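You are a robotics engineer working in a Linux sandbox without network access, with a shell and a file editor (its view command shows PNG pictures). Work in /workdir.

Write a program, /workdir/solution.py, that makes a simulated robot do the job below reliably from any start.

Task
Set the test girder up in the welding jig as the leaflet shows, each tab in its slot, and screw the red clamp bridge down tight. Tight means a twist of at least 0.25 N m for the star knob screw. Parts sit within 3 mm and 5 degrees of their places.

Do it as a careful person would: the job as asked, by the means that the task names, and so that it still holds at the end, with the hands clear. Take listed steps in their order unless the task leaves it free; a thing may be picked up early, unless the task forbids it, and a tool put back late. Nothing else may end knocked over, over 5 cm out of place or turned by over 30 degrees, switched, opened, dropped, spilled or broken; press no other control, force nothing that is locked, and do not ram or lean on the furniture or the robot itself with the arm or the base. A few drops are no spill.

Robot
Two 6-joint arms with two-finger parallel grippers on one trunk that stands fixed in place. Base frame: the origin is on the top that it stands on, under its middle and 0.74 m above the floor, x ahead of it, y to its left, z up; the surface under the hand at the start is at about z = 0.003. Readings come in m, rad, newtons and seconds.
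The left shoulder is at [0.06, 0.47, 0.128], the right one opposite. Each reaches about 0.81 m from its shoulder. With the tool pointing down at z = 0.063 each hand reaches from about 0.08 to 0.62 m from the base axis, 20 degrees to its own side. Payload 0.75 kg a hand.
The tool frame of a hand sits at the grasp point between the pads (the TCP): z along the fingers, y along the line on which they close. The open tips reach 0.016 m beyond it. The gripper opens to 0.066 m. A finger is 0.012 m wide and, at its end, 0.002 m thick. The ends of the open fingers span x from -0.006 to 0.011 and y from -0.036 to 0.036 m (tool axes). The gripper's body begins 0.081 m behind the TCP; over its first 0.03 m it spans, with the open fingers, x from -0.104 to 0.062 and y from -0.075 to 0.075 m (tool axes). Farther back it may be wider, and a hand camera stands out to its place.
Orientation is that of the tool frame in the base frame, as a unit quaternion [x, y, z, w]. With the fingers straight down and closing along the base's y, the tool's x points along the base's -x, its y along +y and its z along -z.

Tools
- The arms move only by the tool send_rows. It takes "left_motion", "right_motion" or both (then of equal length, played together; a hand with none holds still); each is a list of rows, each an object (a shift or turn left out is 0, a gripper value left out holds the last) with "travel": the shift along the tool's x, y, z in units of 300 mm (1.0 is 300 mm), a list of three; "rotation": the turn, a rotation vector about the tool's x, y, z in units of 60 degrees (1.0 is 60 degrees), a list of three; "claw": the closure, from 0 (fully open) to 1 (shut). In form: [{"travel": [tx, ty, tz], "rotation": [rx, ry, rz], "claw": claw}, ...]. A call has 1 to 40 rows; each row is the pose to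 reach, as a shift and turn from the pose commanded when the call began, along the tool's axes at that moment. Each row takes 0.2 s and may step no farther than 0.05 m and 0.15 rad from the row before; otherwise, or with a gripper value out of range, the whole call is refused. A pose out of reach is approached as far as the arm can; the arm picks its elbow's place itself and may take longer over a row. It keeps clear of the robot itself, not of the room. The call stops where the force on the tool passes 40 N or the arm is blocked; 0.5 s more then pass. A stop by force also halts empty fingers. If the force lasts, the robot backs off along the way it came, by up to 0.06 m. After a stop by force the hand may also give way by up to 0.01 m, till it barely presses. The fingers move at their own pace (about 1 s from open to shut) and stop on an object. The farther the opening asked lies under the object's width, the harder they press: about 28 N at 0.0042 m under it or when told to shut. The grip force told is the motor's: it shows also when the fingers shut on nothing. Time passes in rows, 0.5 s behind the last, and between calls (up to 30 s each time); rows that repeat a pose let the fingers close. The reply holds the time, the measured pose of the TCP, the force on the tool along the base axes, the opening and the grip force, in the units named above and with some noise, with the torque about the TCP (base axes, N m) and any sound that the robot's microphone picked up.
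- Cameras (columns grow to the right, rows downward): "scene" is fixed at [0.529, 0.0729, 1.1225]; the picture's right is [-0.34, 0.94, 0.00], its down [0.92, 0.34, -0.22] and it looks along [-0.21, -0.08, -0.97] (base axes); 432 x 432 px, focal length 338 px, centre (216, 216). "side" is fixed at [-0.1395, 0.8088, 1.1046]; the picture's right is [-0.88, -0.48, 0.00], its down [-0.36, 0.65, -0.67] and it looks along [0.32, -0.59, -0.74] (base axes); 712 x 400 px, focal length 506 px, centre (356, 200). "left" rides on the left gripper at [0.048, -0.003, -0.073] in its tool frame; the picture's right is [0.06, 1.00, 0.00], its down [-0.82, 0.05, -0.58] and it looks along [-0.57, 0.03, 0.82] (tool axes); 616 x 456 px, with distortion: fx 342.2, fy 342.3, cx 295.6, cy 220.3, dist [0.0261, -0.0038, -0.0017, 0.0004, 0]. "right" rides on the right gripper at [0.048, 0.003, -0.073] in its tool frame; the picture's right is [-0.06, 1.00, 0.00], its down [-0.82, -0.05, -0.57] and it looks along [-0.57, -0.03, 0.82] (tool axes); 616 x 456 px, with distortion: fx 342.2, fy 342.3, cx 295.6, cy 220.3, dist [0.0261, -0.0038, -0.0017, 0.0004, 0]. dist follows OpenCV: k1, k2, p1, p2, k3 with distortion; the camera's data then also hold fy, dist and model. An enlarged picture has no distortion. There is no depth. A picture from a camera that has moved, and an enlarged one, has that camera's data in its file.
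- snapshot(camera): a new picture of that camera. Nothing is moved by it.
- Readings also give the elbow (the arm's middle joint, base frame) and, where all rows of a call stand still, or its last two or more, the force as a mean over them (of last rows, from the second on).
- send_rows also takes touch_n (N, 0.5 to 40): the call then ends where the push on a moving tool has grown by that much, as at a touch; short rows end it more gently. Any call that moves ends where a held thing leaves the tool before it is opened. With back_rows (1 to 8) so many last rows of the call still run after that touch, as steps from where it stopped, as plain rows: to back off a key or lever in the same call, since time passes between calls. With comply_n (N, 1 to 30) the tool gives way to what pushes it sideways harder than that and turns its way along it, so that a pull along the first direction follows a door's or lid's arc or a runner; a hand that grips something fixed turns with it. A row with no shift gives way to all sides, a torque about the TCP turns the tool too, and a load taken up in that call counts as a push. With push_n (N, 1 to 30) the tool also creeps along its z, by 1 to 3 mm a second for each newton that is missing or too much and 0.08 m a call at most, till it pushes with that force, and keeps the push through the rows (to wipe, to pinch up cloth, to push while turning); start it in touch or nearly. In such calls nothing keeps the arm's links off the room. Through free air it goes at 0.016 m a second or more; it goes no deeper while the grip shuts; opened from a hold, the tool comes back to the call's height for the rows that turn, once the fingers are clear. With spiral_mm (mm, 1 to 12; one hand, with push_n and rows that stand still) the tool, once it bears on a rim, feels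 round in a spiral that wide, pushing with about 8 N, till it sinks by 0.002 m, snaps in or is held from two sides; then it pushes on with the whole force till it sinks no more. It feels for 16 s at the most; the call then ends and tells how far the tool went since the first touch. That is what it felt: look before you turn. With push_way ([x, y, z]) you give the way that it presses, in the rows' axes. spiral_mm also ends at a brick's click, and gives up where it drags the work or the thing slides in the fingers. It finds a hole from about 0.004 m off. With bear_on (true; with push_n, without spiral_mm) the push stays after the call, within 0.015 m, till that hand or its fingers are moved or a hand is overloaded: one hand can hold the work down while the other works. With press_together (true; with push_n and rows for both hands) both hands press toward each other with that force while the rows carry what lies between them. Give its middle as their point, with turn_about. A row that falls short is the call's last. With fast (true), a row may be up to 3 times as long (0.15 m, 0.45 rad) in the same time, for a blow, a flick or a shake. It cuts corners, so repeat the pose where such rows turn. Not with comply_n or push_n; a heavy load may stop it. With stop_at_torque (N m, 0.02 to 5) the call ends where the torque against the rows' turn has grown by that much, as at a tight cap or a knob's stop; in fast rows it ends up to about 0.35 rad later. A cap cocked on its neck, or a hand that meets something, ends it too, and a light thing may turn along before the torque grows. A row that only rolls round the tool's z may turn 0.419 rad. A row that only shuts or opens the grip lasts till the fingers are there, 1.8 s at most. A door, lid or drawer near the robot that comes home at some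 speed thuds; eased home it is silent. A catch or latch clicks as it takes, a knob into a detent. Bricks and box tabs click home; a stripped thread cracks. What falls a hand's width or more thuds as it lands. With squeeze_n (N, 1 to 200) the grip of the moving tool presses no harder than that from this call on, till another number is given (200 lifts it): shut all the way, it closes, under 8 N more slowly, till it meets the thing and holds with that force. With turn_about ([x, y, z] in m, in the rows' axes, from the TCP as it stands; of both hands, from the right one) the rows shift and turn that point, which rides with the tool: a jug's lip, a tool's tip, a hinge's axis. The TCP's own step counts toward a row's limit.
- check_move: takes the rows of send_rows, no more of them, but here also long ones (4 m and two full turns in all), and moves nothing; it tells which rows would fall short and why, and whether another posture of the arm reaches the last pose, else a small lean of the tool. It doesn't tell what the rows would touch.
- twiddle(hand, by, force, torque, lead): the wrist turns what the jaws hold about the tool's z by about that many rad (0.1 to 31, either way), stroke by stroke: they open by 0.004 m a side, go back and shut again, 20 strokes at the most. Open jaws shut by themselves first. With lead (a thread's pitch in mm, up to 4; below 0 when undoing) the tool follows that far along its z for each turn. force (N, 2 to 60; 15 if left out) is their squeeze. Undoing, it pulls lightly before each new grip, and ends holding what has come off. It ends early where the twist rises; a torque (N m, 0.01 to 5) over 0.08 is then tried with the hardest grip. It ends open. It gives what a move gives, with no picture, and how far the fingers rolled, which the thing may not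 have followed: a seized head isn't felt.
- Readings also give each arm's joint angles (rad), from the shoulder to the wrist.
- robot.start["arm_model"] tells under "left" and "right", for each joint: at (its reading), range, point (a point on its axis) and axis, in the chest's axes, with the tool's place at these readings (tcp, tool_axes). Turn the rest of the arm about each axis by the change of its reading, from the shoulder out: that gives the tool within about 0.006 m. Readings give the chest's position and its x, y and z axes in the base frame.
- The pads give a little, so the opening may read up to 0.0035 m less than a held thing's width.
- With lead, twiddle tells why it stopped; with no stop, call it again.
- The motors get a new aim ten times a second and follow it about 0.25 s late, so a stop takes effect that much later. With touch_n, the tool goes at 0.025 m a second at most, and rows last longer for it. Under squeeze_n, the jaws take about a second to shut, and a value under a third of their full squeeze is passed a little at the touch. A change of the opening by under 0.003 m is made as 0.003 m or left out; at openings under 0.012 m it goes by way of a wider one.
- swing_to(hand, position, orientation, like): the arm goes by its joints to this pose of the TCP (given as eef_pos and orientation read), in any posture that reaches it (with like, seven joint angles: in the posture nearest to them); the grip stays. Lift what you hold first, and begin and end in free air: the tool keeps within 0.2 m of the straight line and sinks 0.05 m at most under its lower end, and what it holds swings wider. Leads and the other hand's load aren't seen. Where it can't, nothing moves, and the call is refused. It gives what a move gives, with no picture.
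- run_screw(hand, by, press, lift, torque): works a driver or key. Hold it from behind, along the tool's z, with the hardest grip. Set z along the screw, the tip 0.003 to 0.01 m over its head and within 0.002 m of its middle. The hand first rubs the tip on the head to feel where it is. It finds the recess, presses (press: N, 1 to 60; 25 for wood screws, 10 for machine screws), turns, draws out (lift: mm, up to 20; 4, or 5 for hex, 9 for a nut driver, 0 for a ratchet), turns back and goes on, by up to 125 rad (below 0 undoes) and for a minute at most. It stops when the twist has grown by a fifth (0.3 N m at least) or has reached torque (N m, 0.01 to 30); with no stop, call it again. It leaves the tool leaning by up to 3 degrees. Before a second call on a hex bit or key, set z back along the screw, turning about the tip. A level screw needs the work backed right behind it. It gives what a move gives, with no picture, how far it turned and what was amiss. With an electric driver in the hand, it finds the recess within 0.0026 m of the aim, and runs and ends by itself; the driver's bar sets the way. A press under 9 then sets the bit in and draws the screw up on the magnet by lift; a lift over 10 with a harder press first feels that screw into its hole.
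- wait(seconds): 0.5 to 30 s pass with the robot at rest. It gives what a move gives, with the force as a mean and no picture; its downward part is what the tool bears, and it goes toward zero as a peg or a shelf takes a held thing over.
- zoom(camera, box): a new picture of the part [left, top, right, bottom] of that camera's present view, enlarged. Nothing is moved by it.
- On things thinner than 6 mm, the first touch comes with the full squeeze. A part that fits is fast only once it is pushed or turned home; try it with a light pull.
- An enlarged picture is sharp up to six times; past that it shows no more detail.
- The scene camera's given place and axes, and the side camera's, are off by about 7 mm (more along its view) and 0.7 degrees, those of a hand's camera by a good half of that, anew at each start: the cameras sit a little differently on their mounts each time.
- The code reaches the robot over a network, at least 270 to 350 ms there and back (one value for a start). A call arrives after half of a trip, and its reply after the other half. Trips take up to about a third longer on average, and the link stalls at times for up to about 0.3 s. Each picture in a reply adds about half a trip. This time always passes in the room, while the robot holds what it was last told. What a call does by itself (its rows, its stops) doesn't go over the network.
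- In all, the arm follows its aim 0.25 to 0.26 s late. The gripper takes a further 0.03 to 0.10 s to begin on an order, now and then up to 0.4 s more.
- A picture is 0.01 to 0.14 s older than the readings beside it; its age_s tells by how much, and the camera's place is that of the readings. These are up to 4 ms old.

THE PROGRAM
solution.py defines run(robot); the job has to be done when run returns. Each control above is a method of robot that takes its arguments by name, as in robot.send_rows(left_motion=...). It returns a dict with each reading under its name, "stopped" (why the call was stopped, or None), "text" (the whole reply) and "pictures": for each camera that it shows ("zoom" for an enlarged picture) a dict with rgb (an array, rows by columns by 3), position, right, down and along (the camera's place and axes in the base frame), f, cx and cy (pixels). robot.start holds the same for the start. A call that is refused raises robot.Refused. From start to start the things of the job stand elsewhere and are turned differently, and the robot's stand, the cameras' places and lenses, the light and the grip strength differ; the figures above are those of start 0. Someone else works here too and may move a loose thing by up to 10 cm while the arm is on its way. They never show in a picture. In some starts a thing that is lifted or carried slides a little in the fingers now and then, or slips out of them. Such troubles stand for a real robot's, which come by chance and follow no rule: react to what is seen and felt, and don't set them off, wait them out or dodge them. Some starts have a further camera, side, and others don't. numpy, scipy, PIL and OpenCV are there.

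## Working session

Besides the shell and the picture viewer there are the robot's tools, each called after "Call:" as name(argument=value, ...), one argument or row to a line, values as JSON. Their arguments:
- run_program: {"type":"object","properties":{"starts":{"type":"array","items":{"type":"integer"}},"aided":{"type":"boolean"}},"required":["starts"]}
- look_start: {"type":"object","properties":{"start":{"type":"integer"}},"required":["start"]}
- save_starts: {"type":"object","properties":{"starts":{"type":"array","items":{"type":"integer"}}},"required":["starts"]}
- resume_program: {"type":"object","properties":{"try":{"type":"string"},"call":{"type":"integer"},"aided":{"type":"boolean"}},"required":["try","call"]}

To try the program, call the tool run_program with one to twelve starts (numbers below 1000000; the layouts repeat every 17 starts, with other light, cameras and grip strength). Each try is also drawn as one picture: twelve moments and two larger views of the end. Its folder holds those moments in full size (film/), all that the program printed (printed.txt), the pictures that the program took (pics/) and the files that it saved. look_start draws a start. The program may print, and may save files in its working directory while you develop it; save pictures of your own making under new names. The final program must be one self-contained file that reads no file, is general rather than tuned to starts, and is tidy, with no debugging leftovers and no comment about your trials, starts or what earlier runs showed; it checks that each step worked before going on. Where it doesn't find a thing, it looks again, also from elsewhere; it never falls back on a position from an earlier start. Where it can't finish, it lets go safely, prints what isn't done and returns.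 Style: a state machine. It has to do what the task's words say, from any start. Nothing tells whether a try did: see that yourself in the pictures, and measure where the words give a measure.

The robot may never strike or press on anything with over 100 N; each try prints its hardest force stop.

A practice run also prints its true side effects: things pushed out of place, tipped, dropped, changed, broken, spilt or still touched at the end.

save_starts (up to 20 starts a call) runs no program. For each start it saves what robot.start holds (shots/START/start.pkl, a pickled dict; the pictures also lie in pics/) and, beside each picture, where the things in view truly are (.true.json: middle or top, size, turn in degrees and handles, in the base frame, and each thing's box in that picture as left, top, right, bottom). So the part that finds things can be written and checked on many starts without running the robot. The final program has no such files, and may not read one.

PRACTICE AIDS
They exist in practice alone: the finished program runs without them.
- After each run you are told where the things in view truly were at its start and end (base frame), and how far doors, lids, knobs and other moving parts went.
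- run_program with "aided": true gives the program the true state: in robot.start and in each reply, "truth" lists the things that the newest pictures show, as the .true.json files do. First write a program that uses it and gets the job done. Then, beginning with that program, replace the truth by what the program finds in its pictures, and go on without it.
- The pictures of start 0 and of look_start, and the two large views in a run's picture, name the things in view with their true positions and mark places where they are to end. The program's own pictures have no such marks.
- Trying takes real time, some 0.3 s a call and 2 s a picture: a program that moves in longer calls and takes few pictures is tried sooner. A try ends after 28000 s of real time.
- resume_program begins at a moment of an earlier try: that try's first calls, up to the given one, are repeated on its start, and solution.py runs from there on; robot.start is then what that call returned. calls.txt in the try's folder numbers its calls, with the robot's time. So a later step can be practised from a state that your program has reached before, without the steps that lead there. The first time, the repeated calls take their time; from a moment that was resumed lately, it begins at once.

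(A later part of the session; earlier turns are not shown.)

View /tmp/s.png

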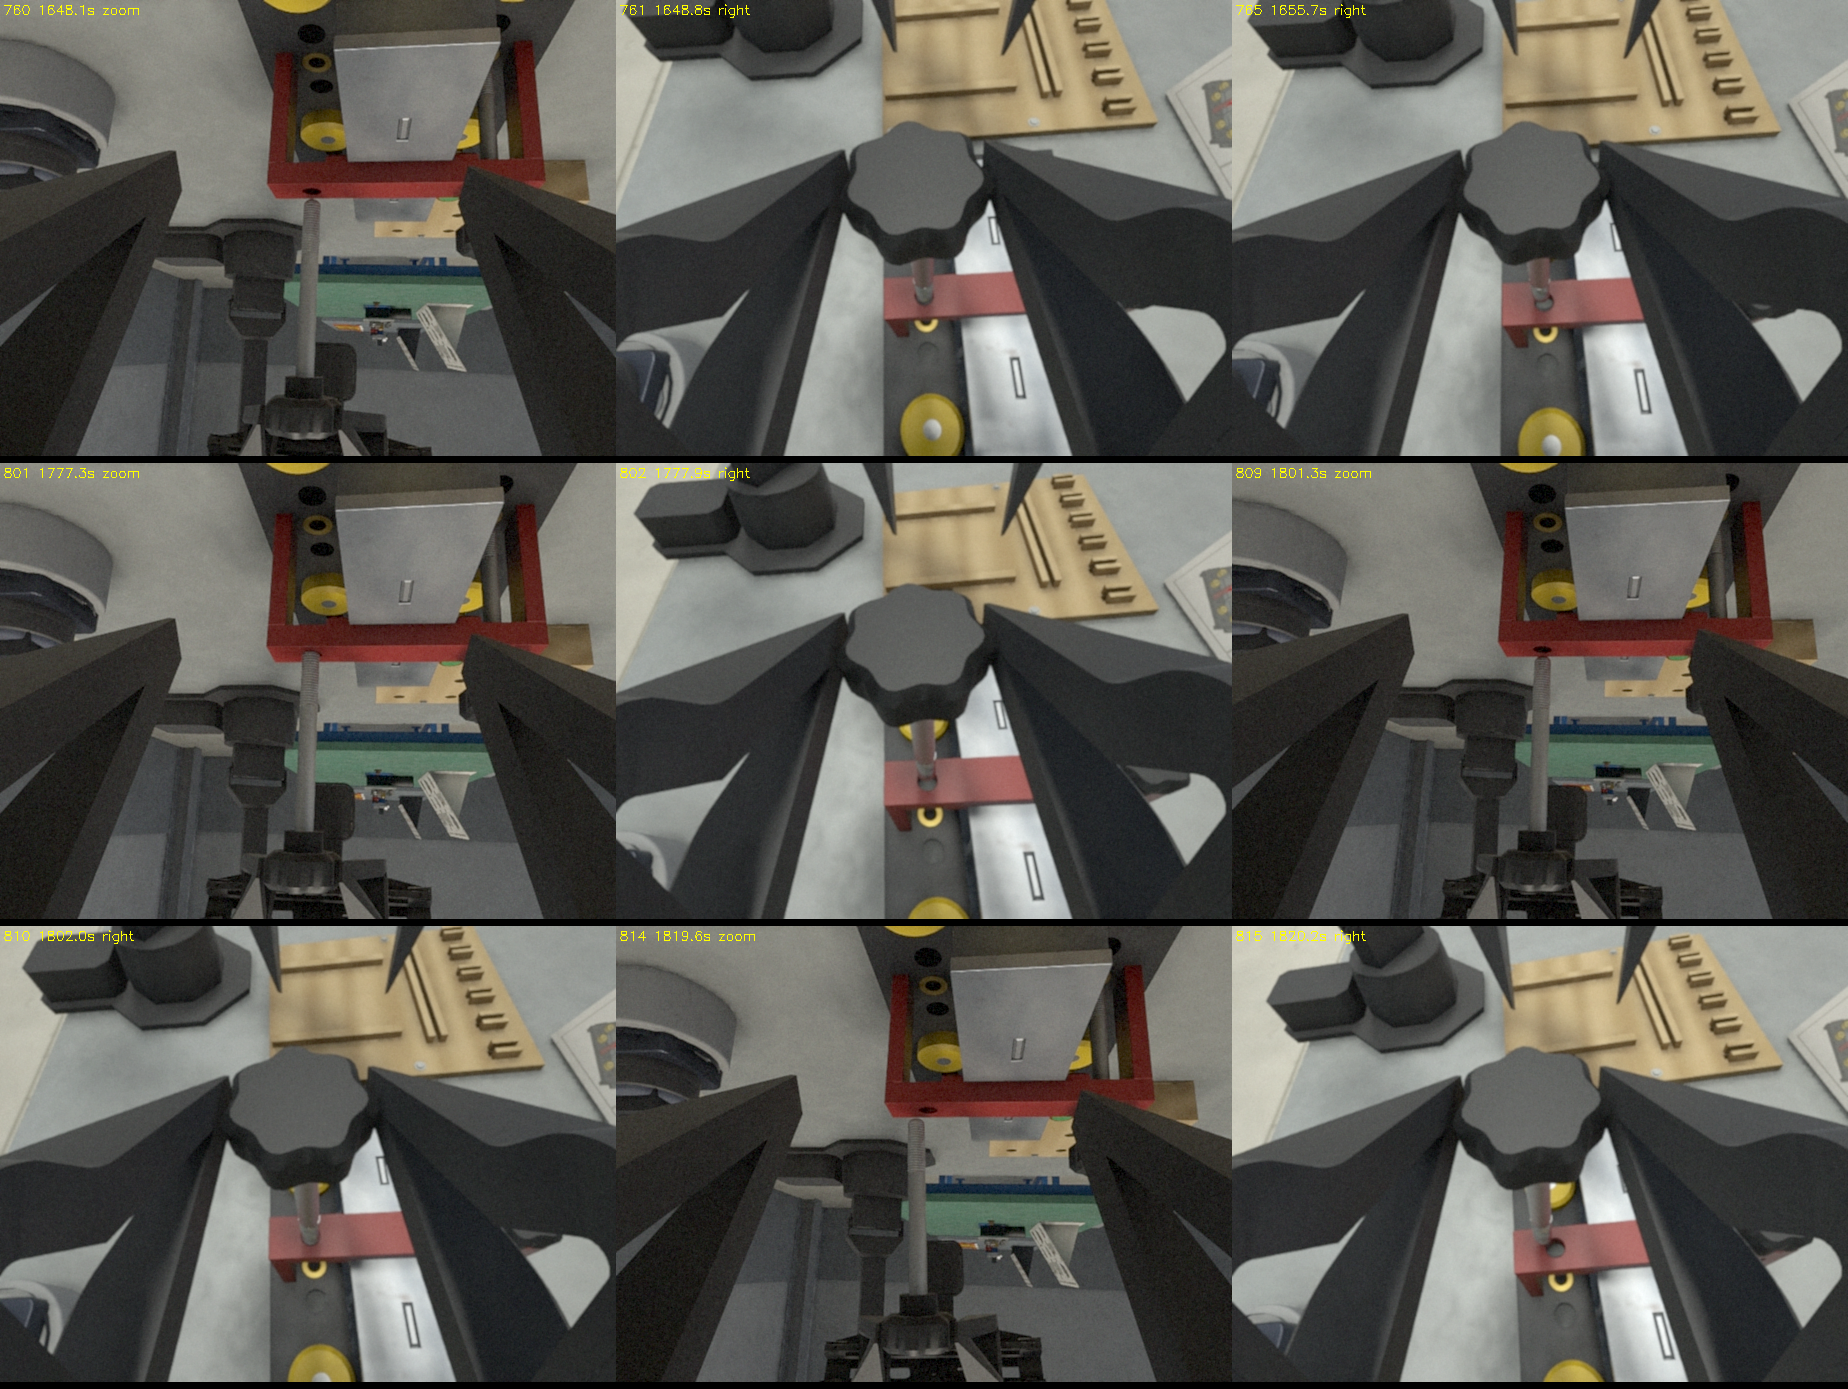

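```bash
cd /workdir; cat src/f_world.py
```

```text
from e_arm import *  # dev

# ---------------------------------------------------------------- what is known of the table

NEEDED = {DISC: 6, STUD: 1, BOTTOM_FLANGE: 1, WEB: 1, STIFFENER: 4, END_PLATE: 2, TOP_FLANGE: 1, BRIDGE: 1, SCREW: 2}
TABLE, TABLE_RADIUS, TABLE_SIDE = np.array([0.3, 0.0, 0.0]), 0.85, 0.62
UPRIGHT_PLATES = (WEB, STIFFENER, END_PLATE)
LIKELY_JOINTLY, LIKELY, SURE = 0.33, 0.4, 0.56
SCREW_STANDS = 103
# A screw that is stuck through one of the jig's wide holes leans with its tip on the table.
SCREW_LEANS = np.array([at(*hole, -7, tipped(Z, turn) @ tipped(Y, 24.5)) @ at(z=72.5)
                        for hole in JIG_HOLES for turn in range(0, 360, 4)])


class Part(Body):
    """A part with the covariance of its pose; `seat` is its place in the jig once it sits there.

    It is `doubtful` as long as it has only been made out poorly, or in an odd pose.
    """

    def __init__(self, kind, at, cov):
        super().__init__(kind.shape, at, kind.name)
        self.kind, self.cov, self.seat, self.failures, self.doubtful = kind, cov, None, [], False

    @property
    def spot(self):
        return apply(self.pose, self.kind.spot)

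    def twin_near(self, at):
        return self.kind.twin_near(self.pose, at)

    def spinless(self, cov):
        """A covariance without the turn that leaves a round part as it is, but for that of its lobes."""
        axis = np.r_[0, 0, 0, self.pose[:3, 2]] * self.kind.round
        keep = np.eye(6) - np.outer(axis, axis)
        return keep @ cov @ keep + np.outer(axis, axis) * (self.kind.spin / 2) ** 2

    def loose(self, shift, turn):
        return self.spinless(spread(shift, turn))

    def near(self, cov, odds=0):
        """A guess at its pose: a pose, a covariance about the spot and the logarithm of the odds against it."""
        return self.pose, cov, odds

    def wobble(self, at, lean=0.0):
        """The covariance, about the spot, of the play that the part has in its seat."""
        lean = lean or (0.8 if self.kind in UPRIGHT_PLATES else 0.1)
        play = spread((0.6, 0.6, 0.15), (lean, lean / 3, 0.4), at[:3, :3])
        return self.spinless(repivot(play, at[:3, 3], apply(at, self.kind.spot)))

    def stands(self, at):
        """Guesses at how it stands in a seat: squarely, a plate tipped to either side, the bridge slid along."""
        tips = [at @ pose(turn=tipped(X, lean)) for lean in (-10, 10) if self.kind in UPRIGHT_PLATES]
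        slid = [(at, self.wobble(at) + spread((1, 2.5, 0), (0, 0, 2), at[:3, :3]), 1)] * (self.kind is BRIDGE)
        return [(at, self.wobble(at), 0)] + [(tip, self.wobble(tip, 2.5), 6) for tip in tips] + slid

    @property
    def propped(self):
        """Whether it lies as it could not on a level top or in a socket."""
        tilts = [0] + [angle(rest[:3, 2], Z) for rest, _ in self.kind.rests]
        return np.abs(np.subtract(tilts, angle(self.pose[:3, 2], Z))).min() > 12 * DEG

    @property
    def leans(self):
        return bool(self.seat) and angle(self.pose[:3, 2], Z) > 1 * DEG


class Gate:
    """A shift from a seat at which a part is lined up to within `play`; a seated part may `guide` it."""

    def __init__(self, shift, play, guide=None):
        self.shift, self.play, self.guide = np.array(shift, float) * MM, play * MM, guide


class Seat:
    """A place for a part on a body, or on the table, with the gates on the way in.

    A part that stands higher than `proud` over it has not gone in.
    """

    def __init__(self, kind, on, local, gates=(), cost=0.0, proud=2.3):
        self.kind, self.on, self.local, self.gates, self.cost, self.proud = kind, on, local, gates, cost, proud * MM

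    @property
    def pose(self):
        return self.local if self.on is None else self.on.pose @ self.local


OVER_HOLE, OVER_SLOT = Gate((0, 0, 25), 0.8), Gate((0, 0, 10), 0.6, BOTTOM_FLANGE)


def leaflet_steps(jig):
    """The seats of each step of the leaflet."""
    return [[Seat(DISC, jig, at(*hole), [OVER_HOLE]) for hole in DISC_HOLES],
            [Seat(STUD, jig, at(*STUD_HOLE), [OVER_HOLE])],
            [Seat(BOTTOM_FLANGE, jig, at(), [Gate((0, 0, 20), 1.2)])],
            [Seat(WEB, jig, at(z=6, turn=ALONG), [OVER_SLOT])],
            [Seat(STIFFENER, jig, at(x, y, 6), [Gate((x, 0, 14), 4), Gate((x / 4, 0, 11), 1.5, BOTTOM_FLANGE),
                                                Gate((x / 40, 0, 10), 0.6, BOTTOM_FLANGE)])
             for x, y, *_ in STIFFENER_SLOTS],
            [Seat(END_PLATE, jig, at(x, y, 6), [Gate((0, y / 18, 24), 2.5), OVER_SLOT]) for x, y, *_ in END_SLOTS],
            [Seat(TOP_FLANGE, jig, at(z=66), [Gate((0, 0, 10), 0.6, WEB)])],
            [Seat(BRIDGE, jig, at(), [Gate((0, 0, 11), 0.7, TOP_FLANGE)])],
            [Seat(SCREW, jig, at(x, y, 94), [Gate((0, 0, 93), 0.8, BRIDGE), Gate((0, 0, 6), 0.6)], proud=0.9)
             for x, y in INSERTS]]


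def slid_to(level, at):
    """A level pose, shifted and turned in its plane to come nearest to another one."""
    return nudged(level, gap(level, at) * (1, 1, 0, 0, 0, 1))


def along_ray(eye, point, size):
    ray = np.r_[unit(point - eye) * size * MM, 0, 0, 0]
    return np.outer(ray, ray)


def levelled(at, eye, middle, height):
    """A fixture's pose slid along the line of sight through its middle to the height, and set level."""
    point = apply(at, middle)
    point = eye + (point - eye) * (height + middle[2] - eye[2]) / (point[2] - eye[2])
    return yawed(point, math.atan2(at[1, 0], at[0, 0])) @ pose(-middle)


class World:
    """The fixtures and the parts. The jig fixes the frame: it is taken to stand level where it was first seen."""

    def __init__(self, feet):
        self.pole = Body(POLE, np.eye(4))
        self.stand = [self.pole] + feet
        self.jig = self.rack = self.block = self.leaflet = None
        self.parts, self.steps = [], []

    @property
    def fixtures(self):
        return [body for body in (self.jig, self.rack, self.block) if body]

    def bodies(self, *without):
        known = self.fixtures + [self.leaflet] * bool(self.leaflet) + self.stand + self.parts
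        return [body for body in known if body not in without]

    def missing(self, kind):
        return NEEDED[kind] - sum(part.kind is kind for part in self.parts)

    def find_jig(self, view):
        pairs = ring_pairs(view)
        if pairs:
            model, seen = (p[:, :2] @ (1, 1j) for p in (pairs[0], view.on_level(pairs[1], JIG_TOP)))
            turn = np.angle(np.vdot(model - model.mean(), seen - seen.mean()))
            place = seen.mean() - np.exp(1j * turn) * model.mean()
            self.jig = Body(JIG, yawed((place.real, place.imag, JIG_TOP), turn), "jig")
            self.steps = leaflet_steps(self.jig)

    def anchor(self, view, fixture, *loose):
        """Correct a view's pose and covariance by a fixture and what sits fast in it; returns whether that worked."""
        bodies = [fixture] + [p for p in self.parts if p.seat and p.kind not in (SCREW, *loose) and fixture is self.jig]
        doubt = view.doubt_at(fixture.middle)
        fit = align([view], bodies, self.bodies(*bodies), fixture.middle, doubt)
        if fit.amount < 12 or fit.support < 0.3:
            return False
        view.pose = fit.unmoved(view.pose)
        known = 0.75 * np.linalg.inv(doubt) + 0.25 * np.linalg.inv(fit.cov)
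        view.cov = repivot(np.linalg.inv(known), fit.pivot, view.eye)
        return True

    def track(self, views, part, *guesses, slack=(), least=0.38):
        """Fit a part to views from the likeliest of some guesses.

        Returns the fit; False where the views do not bear the part out, and None where they show too little of it.
        """
        others = self.bodies(part)
        taken = [explained(view, others) for view in views]
        guesses = [(at @ spin, cov, odds + 2 * bool(spin[0, 1]))
                   for at, cov, odds in guesses for spin in part.kind.spins]
        fits = [(align(views, [Body(part.shape, at)], others, apply(at, part.kind.spot), cov, taken, slack), at, odds)
                for at, cov, odds in guesses]
        if fits[0][0].extent < 12:
            return None
        fit, at, _ = max(fits, key=lambda entry: entry[0].merit - entry[2])
        if fit.support < least:
            return False
        part.pose, part.cov = fit.moved(at), fit.cov + part.loose(0.15, 0.3)
        if len(views) == 1:
            part.cov += along_ray(views[0].eye, part.spot, 8 * norm(part.spot - views[0].eye))
        return fit

    def check_seated(self, views, *kinds):
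        """Measure how the seated parts of some kinds lie within their play, and whether a plate has tipped.

        The views' poses are corrected by them. Returns the parts that the views do not bear out.
        """
        astray = []
        for part in [part for kind in kinds for part in self.seated(kind)]:
            square = blend(part.seat.pose, slid_to(part.seat.pose, part.pose), 0.8)
            guesses = [part.near(part.wobble(part.pose, 2.5))] * part.leans + part.stands(square)
            fit = self.track(views, part, *guesses, slack=[view.slack(part.spot) for view in views])
            if fit and angle(part.pose[:3, 2], Z) < 4 * DEG:
                part.pose = slid_to(square, part.pose)
                for view, slip, doubt in zip(views, fit.slips, fit.doubts):
                    view.pose = nudged(view.pose, -slip, fit.pivot)
                    view.cov = repivot(doubt, fit.pivot, view.eye)
            astray += [part] * (fit is False)
        return astray

    def find_fixtures(self, view):
        self.block = self.block or self.find_fixture(view, BLOCK, "block", (-110, -40, 26), WOOD, 0.25)
        self.leaflet = self.leaflet or self.find_fixture(view, LEAFLET, "leaflet", (9, -90, 16), BLACK, 0.3, 1.0)
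        if not self.rack:
            self.rack = self.find_fixture(view, RACK, "rack", (50, 100, 10), WOOD, 0.15)
            self.parts += [Part(kind, self.rack.pose @ place, None) for kind, place in RACK_PLACES if self.rack]

    def find_missing(self, view, centre=TABLE, radius=TABLE_RADIUS):
        for kind in (BRIDGE, STUD, DISC, SCREW, BOTTOM_FLANGE, TOP_FLANGE, WEB, END_PLATE, STIFFENER):
            if self.missing(kind) and (self.rack or kind.shape.paint != PLAIN):
                self.parts += self.find([view], kind, centre, radius)

    def find_fixture(self, view, shape, name, spot, paint, least, swing=math.pi):
        spot, others = np.array(spot) * MM, self.bodies()
        rests, best = [(yawed((0, 0, 0), -swing) @ pose(-spot * (1, 1, 0)), 2 * swing)], (least, None)
        for guess in hunt(view, shape, spot, rests, TABLE, TABLE_RADIUS, others, paint, most=6):
            body = Body(shape, guess)
            cov = spread((4, 4, 1), (0.5, 0.5, 2)) + along_ray(view.eye, body.middle, 6)
            fit = align([view], [body], others, body.middle, cov)
            body = Body(shape, levelled(fit.moved(guess), view.eye, spot, 0), name)
            if fit.support > best[0] and fit.amount > 25 and room([body], self.fixtures, 0) > -5 * MM:
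                best = (fit.support, body)
        return best[1]

    def sockets(self, kind):
        """The poses of a part that stands in a hole, a stand or a seat."""
        jig = [self.jig.pose @ at(*hole) for hole in JIG_HOLES]
        block = [[self.block.pose @ at(*hole) for hole in holes] if self.block else []
                 for holes in (BLOCK_HOLES, SCREW_HOLES)]
        if kind in (DISC, STUD):
            return jig + block[0]
        seats = [seat.pose for seat in self.open_seats() if seat.kind is kind]
        if kind is SCREW:
            return seats + [hole @ at(z=SCREW_STANDS - hole[2, 3] / MM) for hole in block[1] + jig]
        return seats + [self.rack.pose @ place for owner, place in RACK_PLACES if owner is kind and self.rack]

    def berths(self, part, toward, least=20 * MM):
        """Free places where a part can wait on its way toward a point, the cheapest first."""
        kind, seats = part.kind, []
        if kind in (DISC, STUD):
            seats += [Seat(kind, self.jig, at(*hole), [OVER_HOLE]) for hole in JIG_HOLES]
            seats += [Seat(kind, self.block, at(*hole), [OVER_HOLE]) for hole in BLOCK_HOLES if self.block]
        elif kind is SCREW and self.block:
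            seats += [Seat(kind, self.block, at(x, y, SCREW_STANDS), [Gate((0, 0, 44), 0.8)])
                      for x, y, _ in SCREW_HOLES]
        elif kind is BRIDGE and self.block:
            seats += [Seat(kind, self.block, at(x, y, z, ALONG), cost=1.5) for x, z in ((-5, 46), (-170, 26))
                      for y in (-60, -90)]
        elif kind in (BOTTOM_FLANGE, TOP_FLANGE):
            seats += [Seat(kind, self.rack, place @ at(y=y)) for owner, place in RACK_PLACES for y in (-25, 0, 25)
                      if owner is kind]
        elif self.rack:
            seats += [Seat(kind, self.rack, place, [Gate((0, 0, 20), 0.6)])
                      for owner, place in RACK_PLACES if owner is kind]
        others = [other for other in self.parts if other is not part]
        seats = [seat for seat in seats
                 if all(Body(kind.shape, seat.pose).distance(o, 5 * MM) > 4 * MM for o in others)]
        rng, obstacles, spots = np.random.default_rng(len(part.failures)), self.bodies(part), []
        rests = [rest for rest, _ in kind.rests if kind is BRIDGE or len(kind.rests) == 1 or rest[2, 2] < 0.9]
        for _ in range(600):
            place = (rng.uniform(0.1, 0.5), rng.uniform(-0.42, 0.42) * rng.choice((0.3, 1)), 0)
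            spot = yawed(place, rng.uniform(0, 2 * math.pi)) @ rests[max(0, rng.integers(-2, len(rests)))]
            if len(spots) < 60 and room([Body(kind.shape, shifted(spot, Z * 20 * MM))], obstacles, 19 * MM) > 18 * MM \
                    and all(Body(kind.shape, spot).distance(o, 19 * MM) > 18 * MM for o in obstacles):
                spots.append(Seat(kind, None, spot, cost=1.5 if spot[2, 2] > -0.9 else 6))
        for seat in seats + spots:
            seat.cost += norm(seat.pose[:3, 3] - toward) + norm(seat.pose[:3, 3] - part.place)
        return sorted((seat for seat in seats + spots if norm(seat.pose[:3, 3] - part.place) >= least),
                      key=lambda seat: seat.cost)

    def open_seats(self):
        """The empty seats of the leaflet's first step that is not done."""
        taken = [part.seat for part in self.parts]
        return next(filter(None, ([seat for seat in step if seat not in taken] for step in self.steps)), [])

    def seated(self, kind):
        return [part for part in self.parts if part.seat and part.kind is kind]

    def guided(self, seat, guide):
        """A seat's pose, moved as far as the seated part of the guiding kind is off its own seat."""
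        for part in self.seated(guide):
            return slid_to(seat.pose, slid_to(part.seat.pose, part.pose) @ inv(part.seat.pose) @ seat.pose)
        return seat.pose

    def suspect(self, seat, part):
        """Cast doubt on the loose things near a seat of the jig into which a part does not go."""
        for other in self.parts:
            if seat.on is self.jig and other is not part and not other.seat:
                other.doubtful = other.distance(Body(part.shape, seat.pose), 0.05) < 0.05

    def claim(self, part):
        """Count a part as seated if it sits in an open seat; a plate may be tipped there."""
        for seat in self.open_seats():
            if seat.kind is part.kind and not part.seat:
                home = self.guided(seat, seat.gates[-1].guide)
                at = part.twin_near(home)
                step = gap(np.eye(4), inv(home) @ at)
                tipped_over = part.kind in UPRIGHT_PLATES and 4 * DEG < abs(step[3]) < 16 * DEG
                if norm(step[:2]) < 2.3 * MM and abs(step[2]) < 2.3 * MM and norm(step[3 + tipped_over:]) < 4.2 * DEG:
                    part.seat, part.pose = seat, at if tipped_over else slid_to(home, at)
        return bool(part.seat)

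    def settle(self, part, eye):
        """Slide a part along the line of sight until it lies on whatever is under it."""
        ray = (eye - part.spot) / (eye[2] - part.spot[2])
        part.pose = shifted(part.pose, -ray * part.bottom)
        for _ in range(40):
            if room([part], self.fixtures, 0) > -3.5 * MM:
                break
            part.pose = shifted(part.pose, ray * 2 * MM)

    def guesses(self, view, kind, centre, radius, most):
        """Poses that a part may have by one view, each with whether it would stand in a hole."""
        others, levels = self.bodies(), (0, 0.028) if view.near else (0,)
        lying = hunt(view, kind.shape, kind.spot, kind.rests, centre, radius, others, levels=levels, most=9 + 3 * most)
        leaning = hunt(view, kind.shape, kind.spot, kind.propped, centre, radius, others, levels=levels[-1:], most=8)
        guesses = [(guess, False) for guess in lying + leaning if abs(guess[1, 3] - self.jig.place[1]) < TABLE_SIDE]
        for socket in self.sockets(kind):
            colours = view.colours(view.project(apply(socket, kind.shape.filling)))
            if norm((socket[:3, 3] - centre)[:2]) < radius and view.shows(kind.shape.paint, colours).mean() > 0.35:
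                guesses += [(socket @ spin, True) for spin in kind.spins]
        return guesses

    def stuck(self, part, eye):
        """The poses in which a screw leans in one of the jig's holes and shows its knob where this one does."""
        poses = self.jig.pose @ SCREW_LEANS
        misses = np.linalg.norm(np.cross(poses[:, :3] @ np.r_[SCREW.spot, 1] - eye, unit(part.spot - eye)), axis=1)
        return [SCREW.twin_near(poses[i], part.pose) for i in np.argsort(misses)[:6] if misses[i] < 4 * MM]

    def find(self, views, kind, centre=TABLE, radius=TABLE_RADIUS, most=None):
        """Parts of a kind that some views show near a place and that are not known yet, the surest first."""
        others, most, several = self.bodies(), most or self.missing(kind), len(views) > 1
        taken, scored = [explained(view, others) for view in views], []

        def lay(part, seen, shift, turn, depth=0):
            part.cov = part.loose(shift, turn) + along_ray(seen[0].eye, part.spot, depth)
            fit = align(seen, [part], others, part.spot, part.cov)
            part.pose = fit.moved(part.pose)
            return fit

        by_edges = several and kind.shape.paint == PLAIN
        for guess in slabs(views, taken, kind.shape, centre, radius) if by_edges else ():
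            part = Part(kind, guess, None)
            lay(part, views, 1.5, 3)
            scored.append((credit(views, part, others, taken), part))
        for view in () if any(merit > SURE for merit, _ in scored) else views:
            for guess, standing in self.guesses(view, kind, centre, radius, most):
                part = Part(kind, guess, None)
                play = (2, 4 if kind is SCREW else 1) if standing else (3, (5, 5, 7), 10)
                fit = lay(part, [view], *play)
                if several and fit.support > 0.3:
                    lay(part, sorted(views, key=lambda each: each is not view), *(play if standing else (1, 6, 12)))
                usual = standing or (kind.shape.paint != PLAIN and np.allclose(guess[2, :3], kind.rests[0][0][2, :3]))
                merit = credit(views, part, others, taken) * (1 + 0.1 * usual - 0.02 * fit.strain * (not several))
                part.doubtful = not several and (merit < SURE or not usual)
                if not standing and not view.near:
                    self.settle(part, view.eye)
                scored.append((merit, part))
        scored.sort(key=lambda entry: -entry[0])
        for (_, part), turn in itertools.product(scored[:4 * several], [np.eye(4), *kind.lookalikes]):
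            part = Part(kind, part.pose @ turn, None)
            lay(part, views, 2, 4)
            scored.append((credit(views, part, others, taken), part))
        for _, seen in scored[:3 * (kind is SCREW)]:
            for guess in self.stuck(seen, views[0].eye):
                part = Part(kind, guess, None)
                lay(part, views, 1.5, 1)
                scored.append((1.15 * credit(views, part, others, taken), part))
                part.doubtful = not several
        found = []
        for merit, part in sorted(scored, key=lambda entry: -entry[0]):
            if merit < (LIKELY_JOINTLY if several and not by_edges else LIKELY) or len(found) == most:
                break
            sight = unit(part.spot - views[0].eye)
            if all((several or norm(np.cross(sight, other.spot - views[0].eye)) > 16 * MM)
                   and part.distance(other, 0) > -5 * MM and norm(part.spot - other.spot) > 5 * MM
                   for other in found + self.parts):
                part.merit = merit  # dev
                found.append(part)
        return found

    def refind(self, views, part, *radii):
        """Look for a known part anew, farther and farther round where it was; returns whether it is found."""
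        self.parts.remove(part)
        found = next(filter(None, (self.find(views, part.kind, part.spot, radius, 1) for radius in radii)), None)
        self.parts.append(part)
        if found:
            part.pose, part.cov = found[0].pose, found[0].cov
            self.follow(views, part, part.near(part.cov))
        return bool(found)

    def review(self, view, part):
        """Find a part again in a near view, and correct its neighbours; returns whether it is there."""
        resting = spread((2, 2, 0.7), (1.5, 1.5, 3))
        for other in self.parts:
            if other is not part and not other.seat and other.distance(part, 0.08) < 0.08:
                self.follow([view], other, other.near(resting if other.shape.paint == PLAIN else other.loose(2, 3)))
        if part.shape.paint == PLAIN:
            return self.follow([view], part, part.near(resting), part.near(part.loose(3, 4), 5))
        return self.refind([view], part, 0.03, 0.15)

    def follow(self, views, part, *guesses, **options):
        """Track a loose part; where it lies on the bare table, that tells how far off it is."""
        seen = self.track(views, part, *guesses, **options)
        if seen and abs(part.bottom) < 7 * MM and all(part.distance(body, 3 * MM) == 3 * MM for body in self.fixtures):
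            self.settle(part, views[0].eye)
        return seen
```

Call:
save_starts(
  starts=[305,311],
)

```text
shots/305: start.pkl, pics/000_scene.true.json, pics/000_right.true.json, pics/000_left.true.json, pics/000_side.true.json
shots/311: start.pkl, pics/000_scene.true.json, pics/000_right.true.json, pics/000_left.true.json, pics/000_side.true.json
```

```bash
cd /workdir; sed -n 1,330p src/d_vision.py
```

```text
from c_models import *  # dev

# ---------------------------------------------------------------- pictures


def tint(paint, rgb):
    """How strongly colours show a paint; only differences and thresholds have a meaning."""
    r, g, b = np.moveaxis(np.asarray(rgb, np.float32), -1, 0)
    top = np.maximum(np.maximum(r, g), b) + 20
    if paint == YELLOW:
        return (np.minimum(r, g) - b) / top
    if paint == GREEN:
        return (g - np.maximum(r, b)) / top * 1.5
    if paint == RED:
        return (r - np.maximum(g, b)) / top
    if paint == WOOD:
        return (r - b) / top
    return -0.4 * np.log(top)


def bearing(vectors):
    return np.arctan2(vectors[..., 1], vectors[..., 0])


def contrast(change):
    grey = change.mean(-1, keepdims=True)
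    return np.sqrt(grey[..., 0] ** 2 + 3 * ((change - grey) ** 2).mean(-1))


class View:
    """One picture with its camera; `pose` is the best guess of where that camera was, `cov` its covariance."""

    def __init__(self, picture):
        self.rgb = picture["rgb"].astype(np.float32)
        self.height, self.width = self.rgb.shape[:2]
        self.focal = np.array([picture["f"], picture.get("fy", picture["f"])])
        self.centre = np.array([picture["cx"], picture["cy"]]) - 0.5
        self.dist = np.array(picture.get("dist", np.zeros(5)), float)
        self.given = pose(picture["position"], axes_from(picture["down"], picture["along"]))
        self.pose, self.cov = self.given, None
        self.smooth = cv2.GaussianBlur(self.rgb, (0, 0), 0.6)
        self.dark = np.percentile(tint(BLACK, self.smooth[::4, ::4]), 25) + 0.3
        self.grain = float(np.median(contrast(np.diff(self.smooth[::4, ::2], axis=1)))) / 2
        self.blind = []

    @property
    def eye(self):
        return self.pose[:3, 3]

    @property
    def near(self):
        return self.eye[2] < 0.6

    def doubt_at(self, point):
        """The covariance that the doubt about the camera's pose gives to a thing at a point."""
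        return repivot(self.cov, self.eye, point)

    def slack(self, point):
        return self.doubt_at(point) + spread(0.25, 0.1)

    def project(self, points):
        p = apply(inv(self.pose), points)
        depth = p[..., 2]
        x, y = np.moveaxis(np.clip(p[..., :2] / np.maximum(depth, 1e-4)[..., None], -2, 2), -1, 0)
        k1, k2, p1, p2, k3 = self.dist
        r2 = x * x + y * y
        gain = 1 + r2 * (k1 + r2 * (k2 + r2 * k3))
        bent = np.stack([x * gain + 2 * p1 * x * y + p2 * (r2 + 2 * x * x),
                         y * gain + p1 * (r2 + 2 * y * y) + 2 * p2 * x * y], -1)
        return np.where(depth[..., None] > 0.01, bent * self.focal + self.centre, -1e4)

    def rays(self, pixels):
        flat = (np.reshape(pixels, (-1, 1, 2)) - self.centre) / self.focal
        flat = cv2.undistortPoints(flat.astype(float), np.eye(3), self.dist)[:, 0]
        return np.column_stack([flat, np.ones(len(flat))]) @ self.pose[:3, :3].T

    def on_level(self, pixels, z):
        rays = self.rays(pixels)
        return self.eye + rays * ((z - self.eye[2]) / np.minimum(rays[:, 2], -1e-3))[:, None]

    def inside(self, pixels, border=3):
        return ((pixels > border) & (pixels < (self.width - 1 - border, self.height - 1 - border))).all(-1)

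    def colours(self, pixels):
        if not pixels.size:
            return np.zeros((0, 3))
        grid = np.atleast_2d(pixels[..., 0]).astype(np.float32), np.atleast_2d(pixels[..., 1]).astype(np.float32)
        out = cv2.remap(self.smooth, *grid, cv2.INTER_LINEAR, borderMode=cv2.BORDER_REPLICATE)
        return out.reshape(pixels.shape[:-1] + (3,))

    def shows(self, paint, rgb):
        """Which of these colours of the picture may be the paint."""
        return tint(paint, rgb) > {PLAIN: -np.inf, YELLOW: 0.33, GREEN: 0.15, BLACK: self.dark}.get(paint, 0.245)

    def sees(self, points, others=()):
        """Which points are in the picture and not hidden."""
        seen = self.inside(self.project(points))
        for bodies, grown in ((self.blind, 1.5 * MM), (others, -0.25 * MM)):
            for body in bodies:
                seen[seen] = ~body.hides(self.eye, points[seen], grown)
        return seen


def mosaic(whole, tiles, factor):
    """One sharp view from a picture and enlarged parts of it."""
    lens = np.array([[whole["f"], 0, whole["cx"]], [0, whole.get("fy", whole["f"]), whole["cy"]], [0, 0, 1]])
    flat = cv2.undistort(whole["rgb"], lens, np.array(whole.get("dist", np.zeros(5)), float))
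    rgb = cv2.resize(flat, None, fx=factor, fy=factor, interpolation=cv2.INTER_CUBIC).astype(np.float32)
    for tile in tiles:
        scale = whole["f"] * factor / tile["f"]
        shift = np.array([whole["cx"], whole["cy"]]) * factor - 0.5 - (np.array([tile["cx"], tile["cy"]]) - 0.5) * scale
        layers = np.dstack([tile["rgb"], np.ones(tile["rgb"].shape[:2])]).astype(np.float32)
        layers = cv2.warpAffine(layers, np.column_stack([np.eye(2) * scale, shift]), rgb.shape[1::-1])
        covered = layers[..., 3] > 0.9
        patch = layers[covered][:, :3] / layers[covered][:, 3:]
        rgb[covered] = patch * np.median((rgb[covered][::7] + 1) / (patch[::7] + 1), axis=0)
    return View(dict(whole, rgb=rgb, f=lens[0, 0] * factor, fy=lens[1, 1] * factor, cx=whole["cx"] * factor,
                     cy=whole["cy"] * factor, dist=np.zeros(5)))


def edge_rows(view, bodies):
    """Edge samples that face the camera: point, tangent, inward, paint, weight, pitch."""
    rows = []
    for body in bodies:
        s = body.shape.outline(apply(inv(body.pose), view.eye))
        turn = body.pose[:3, :3].T
        rows.append(np.column_stack([apply(body.pose, s[:, :3]), s[:, 3:6] @ turn, s[:, 6:9] @ turn, s[:, 9:]]))
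    return np.vstack(rows)


def drawn(view, rows):
    """Where edge samples lie in a picture, their inward normals there, their weights and their lengths."""
    pixels, ahead, within = view.project(rows[:, :3] + np.stack([0 * rows[:, 3:6], rows[:, 3:6], rows[:, 6:9]]) * 1e-5)
    along = (ahead - pixels) / 1e-5
    normal = units(along)[:, ::-1] * (1, -1)
    normal *= np.where(((within - pixels) * normal).sum(1) < 0, -1, 1)[:, None]
    length = np.linalg.norm(along, axis=1) * rows[:, 11]
    return pixels, normal, rows[:, 10] * np.clip(length, 0.3, 6) / 6, length


class Edges:
    """The visible edge samples of some bodies, and the pictures' steps of colour near each of them."""

    def __init__(self, views, bodies, others, moves=None):
        parts = []
        for number, view in enumerate(views):
            moved = [Body(body.shape, moves[number] @ body.pose) for body in bodies] if moves else list(bodies)
            rows = edge_rows(view, moved)
            rows = rows[view.sees(rows[:, :3], moved + list(others))]
            pixels, normal, weight, length = drawn(view, rows)
            pull = ((view.project(rows[:, :3] + np.eye(3)[:, None] * 1e-5) - pixels) * normal).sum(2).T / 1e-5
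            parts.append((rows, pixels, normal, weight, length, pull, np.full(len(rows), number)))
        joined = map(np.concatenate, zip(*parts))
        rows, self.pixels, self.normal, self.weight, self.length, self.pull, self.source = joined
        self.views, self.points, self.paint = views, rows[:, :3], rows[:, 9]

    def slopes(self, pivot):
        """How far each sample moves across its edge, in pixels, for a nudge about the pivot."""
        return np.hstack([self.pull, np.cross(self.points - pivot, self.pull)])

    def search(self, reach, taken=()):
        """Find the strongest steps within `reach` pixels: their offsets and how well each suits its edge.

        Steps count little where they lie along the edges of other things, as a view's map in `taken` has them.
        """
        steps = np.arange(-reach - 3, reach + 3.01, 0.5 if reach < 8 else 1.0)
        stride = steps[1] - steps[0]
        line = self.pixels[:, None] + steps[:, None] * self.normal[:, None]
        apart = np.clip(self.length / 3, 0.75, 2)[:, None, None]
        along = self.normal[:, None, ::-1] * (1, -1) * apart
        strips, inside = np.zeros((5, *line.shape[:2], 3), np.float32), np.zeros(line.shape[:2], bool)
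        grain = np.zeros((len(line), 1))
        for number in set(self.source):
            rows, view = self.source == number, self.views[number]
            strips[:, rows] = [view.colours(line[rows] + k * along[rows]) for k in range(-2, 3)]
            inside[rows], grain[rows] = view.inside(line[rows], 1), view.grain
        profile = strips.mean(0)
        k = round(1 / stride)
        across = contrast(np.roll(profile, -k, 1) - np.roll(profile, k, 1)) / 2
        lengthwise = contrast(np.tensordot(np.arange(-2, 3) / 10, strips, 1) / apart)
        before, after = np.roll(across, 1, 1), np.roll(across, -1, 1)
        level = 0.4 + 0.9 * grain + 0.018 * profile.mean(2)
        clean = np.maximum(across - 1.5 * lengthwise, 0) ** 2
        quality = clean / (clean + level ** 2) * (0.7 + 0.3 * clean / (clean + 16 * level ** 2))
        quality *= (across >= before) & (across > after) & (np.abs(steps) <= reach) & inside
        for paint in set(self.paint) - {PLAIN}:
            rows = self.paint == paint
            shade = tint(paint, profile[rows])
            rise = np.roll(shade, -2 * k, 1) - np.roll(shade, 2 * k, 1)
            quality[rows] *= np.clip(0.1 + rise / 0.15, 0.1, 1)
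        for number, ways in enumerate(taken):
            rows = self.source == number
            cells = np.rint(line[rows]).astype(int).clip(0, np.array(ways.shape[::-1]) - 1)
            along = np.abs(np.sin(ways[cells[..., 1], cells[..., 0]] - bearing(self.normal[rows])[:, None])) < 0.3
            quality[rows] *= np.where(along, 0.35, 1)
        best = np.argsort(-quality, axis=1)[:, :4 + reach // 5]
        fine = 0.5 * (before - after) / np.minimum(before - 2 * across + after, -1e-6)
        self.offset = np.take_along_axis(steps + np.clip(fine, -0.5, 0.5) * stride, best, 1)
        self.quality = np.take_along_axis(quality, best, 1)

    def match(self, moved, blur):
        """For samples moved across their edges: how well each is borne out, and the offset it is drawn to."""
        fit = self.quality * np.exp(-0.5 * ((self.offset - moved[:, None]) / blur) ** 2)
        best = fit.argmax(1)[:, None]
        return np.take_along_axis(fit, best, 1)[:, 0], np.take_along_axis(self.offset, best, 1)[:, 0]

    def table(self, rows, reach, blur):
        grid = np.arange(-reach, reach + 1)
        fit = self.quality[rows, :, None] * np.exp(-0.5 * ((self.offset[rows, :, None] - grid) / blur) ** 2)
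        return np.pad(fit.max(1) * self.weight[rows, None], ((0, 0), (1, 1))).astype(np.float32)


class Fit:
    """The nudge about `pivot` that lays some bodies on pictures, and its covariance.

    Of the `extent` of edges in sight an `amount` is borne out, which is its `support`; `merit` is a log-likelihood.
    For each view, `slips` has the nudge by which it sees the bodies off from there, and `doubts` how sure that is.
    """

    def __init__(self, pivot, cov):
        self.pivot, self.cov, self.step = pivot, cov, np.zeros(6)
        self.slips = self.doubts = ()
        self.support = self.amount = self.extent = self.strain = 0.0
        self.merit = -math.inf

    def moved(self, at):
        return nudged(at, self.step, self.pivot)

    def unmoved(self, at):
        return inv(self.moved(np.eye(4))) @ at


def spread(shift, turn, axes=np.eye(3)):
    """A covariance of nudges from standard deviations in mm and degrees along the given axes."""
    both = np.kron(np.eye(2), axes)
    return both @ np.diag(np.r_[np.ones(3) * shift * MM, np.ones(3) * turn * DEG] ** 2) @ both.T


def repivot(cov, old, new):
    carry = np.eye(6)
    carry[:3, 3:] = np.cross(np.eye(3), new - old).T
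    return carry @ cov @ carry.T


def align(views, bodies, others, pivot, cov, taken=(), slack=()):
    """Nudge the bodies, as one and within the covariance, until their edges lie on those of the views.

    The last views may be out by nudges of their own, whose covariances are in `slack`.
    """
    fit = Fit(pivot, cov)
    root, *roots = [np.linalg.cholesky(each + np.eye(6) * 1e-14) for each in (cov, *slack)]
    sights = np.zeros((len(views), 6, 6 + 6 * len(roots)))
    sights[:, :, :6] = root
    for k, each in enumerate(roots):
        sights[k - len(roots), :, 6 + 6 * k:12 + 6 * k] = each
    guess, reach = np.zeros(sights.shape[2]), 0
    for stage, blurs in enumerate([(2.5, 2, 1.5, 1.2, 1), (1.5, 1.2, 1, 1), (1.5, 1.2, 1, 1), (1, 0.8, 0.8, 0.8)]):
        if stage == 1 and reach < 6:
            continue
        edges = Edges(views, bodies, others, [nudged(np.eye(4), step, pivot) for step in sights @ guess])
        if len(edges.points) < 8:
            return Fit(pivot, cov)
        slopes = np.einsum("ij,ijk->ik", edges.slopes(pivot + fit.step[:3]), sights[edges.source])
        reach = (int(np.clip(2.7 * np.percentile(np.linalg.norm(slopes, axis=1), 80), 4, 40)), reach, 5, 3)[stage]
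        edges.search(reach, taken)
        starts = (scattered_starts(edges, slopes, reach) if stage == 0 else
                  sliding_starts(edges, slopes, guess, reach) if stage == 1 else [guess])
        _, guess, firmness, borne = max((refine(edges, slopes, guess, s, blurs) for s in starts), key=lambda t: t[0])
        fit.step = root @ guess[:6]
    doubt = np.linalg.inv(firmness)
    fit.cov = root @ doubt[:6, :6] @ root.T
    fit.slips, fit.doubts = sights @ guess - fit.step, sights @ doubt @ sights.transpose(0, 2, 1)
    fit.amount, fit.extent = float(edges.weight @ borne), float(edges.weight.sum())
    fit.support, fit.strain = fit.amount / fit.extent, norm(guess)
    fit.merit = 2 * (fit.amount - 0.3 * fit.extent) - (guess @ guess + np.linalg.slogdet(firmness)[1]) / 2
    return fit


def promising(edges, slopes, base, pool, reach, blur, most):
    """The best few of a pool of nudges that differ from each other; nudges are in standard deviations."""
    rows = np.random.default_rng(0).permutation(len(slopes))[:350]
    moved = (pool - base).astype(np.float32) @ slopes[rows].T.astype(np.float32)
    cells = np.clip(np.rint(moved).astype(int) + reach + 1, 0, 2 * reach + 2)
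    score = edges.table(rows, reach, blur)[np.arange(len(rows)), cells].sum(1) * len(slopes) / len(rows)
    kept = []
    for i in np.argsort((pool ** 2).sum(1) / 2 - score)[:200]:
        if len(kept) < most and (np.abs(cells[kept] - cells[i]).mean(1) > 0.7 * blur).all():
            kept.append(i)
    return pool[kept]


def scattered_starts(edges, slopes, reach):
    rng, size = np.random.default_rng(0), slopes.shape[1]
    pool = np.vstack([np.zeros(size), rng.normal(size=(300 if reach < 7 else 2500, size))])
    for blur, width, most in ((max(1.5, reach / 7), 0.3, 25), (max(1.3, reach / 14), 0.12, 12)):
        pool = promising(edges, slopes, 0, pool, reach, blur, most)
        pool = np.vstack([pool, np.repeat(pool, 40, 0) + rng.normal(size=(40 * len(pool), size)) * width])
    return promising(edges, slopes, 0, pool, reach, 1.3, 6)


def sliding_starts(edges, slopes, guess, reach):
    """Nudges along each of the ways in which a fit can slide while most of its edges stay where they are."""
    ways = np.linalg.eigh(slopes.T @ (slopes * edges.weight[:, None]))[1].T
    steps = np.r_[-3:-0.2:0.08, 0.25:3:0.08]
    lines = [guess + np.outer(steps, way) for way in np.vstack([ways, np.eye(len(ways))[:3]])]
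    return [guess] + [start for line in lines for start in promising(edges, slopes, guess, line, reach, 1.3, 1)]


def refine(edges, slopes, base, guess, blurs):
    for blur in blurs:
        borne, target = edges.match(slopes @ (guess - base), blur)
        weight = edges.weight * borne / 0.7 ** 2
        firmness = np.eye(len(guess)) + slopes.T @ (slopes * weight[:, None])
        guess = np.linalg.solve(firmness, slopes.T @ (weight * (target + slopes @ base)))
    borne, _ = edges.match(slopes @ (guess - base), 1.2)
    return edges.weight @ borne - 0.5 * guess @ guess, guess, firmness, borne


# ---------------------------------------------------------------- finding things anywhere in a picture

def overall(borne, weight, paint):
    """For each row of `borne`, the mean support of some edge samples; plain and painted ones both count."""
    groups = np.stack([paint == PLAIN, paint != PLAIN], -1) * weight[..., None].astype(np.float32)
    sums = groups.sum(-2, keepdims=True) + 1e-9
    return np.exp((np.log(borne @ (groups / sums) + 0.01) * sums).sum(-1) / sums.sum(-1))


class Chart:
    """For each paint and each of 16 directions, a coarse map of how well the picture shows such an edge."""
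```

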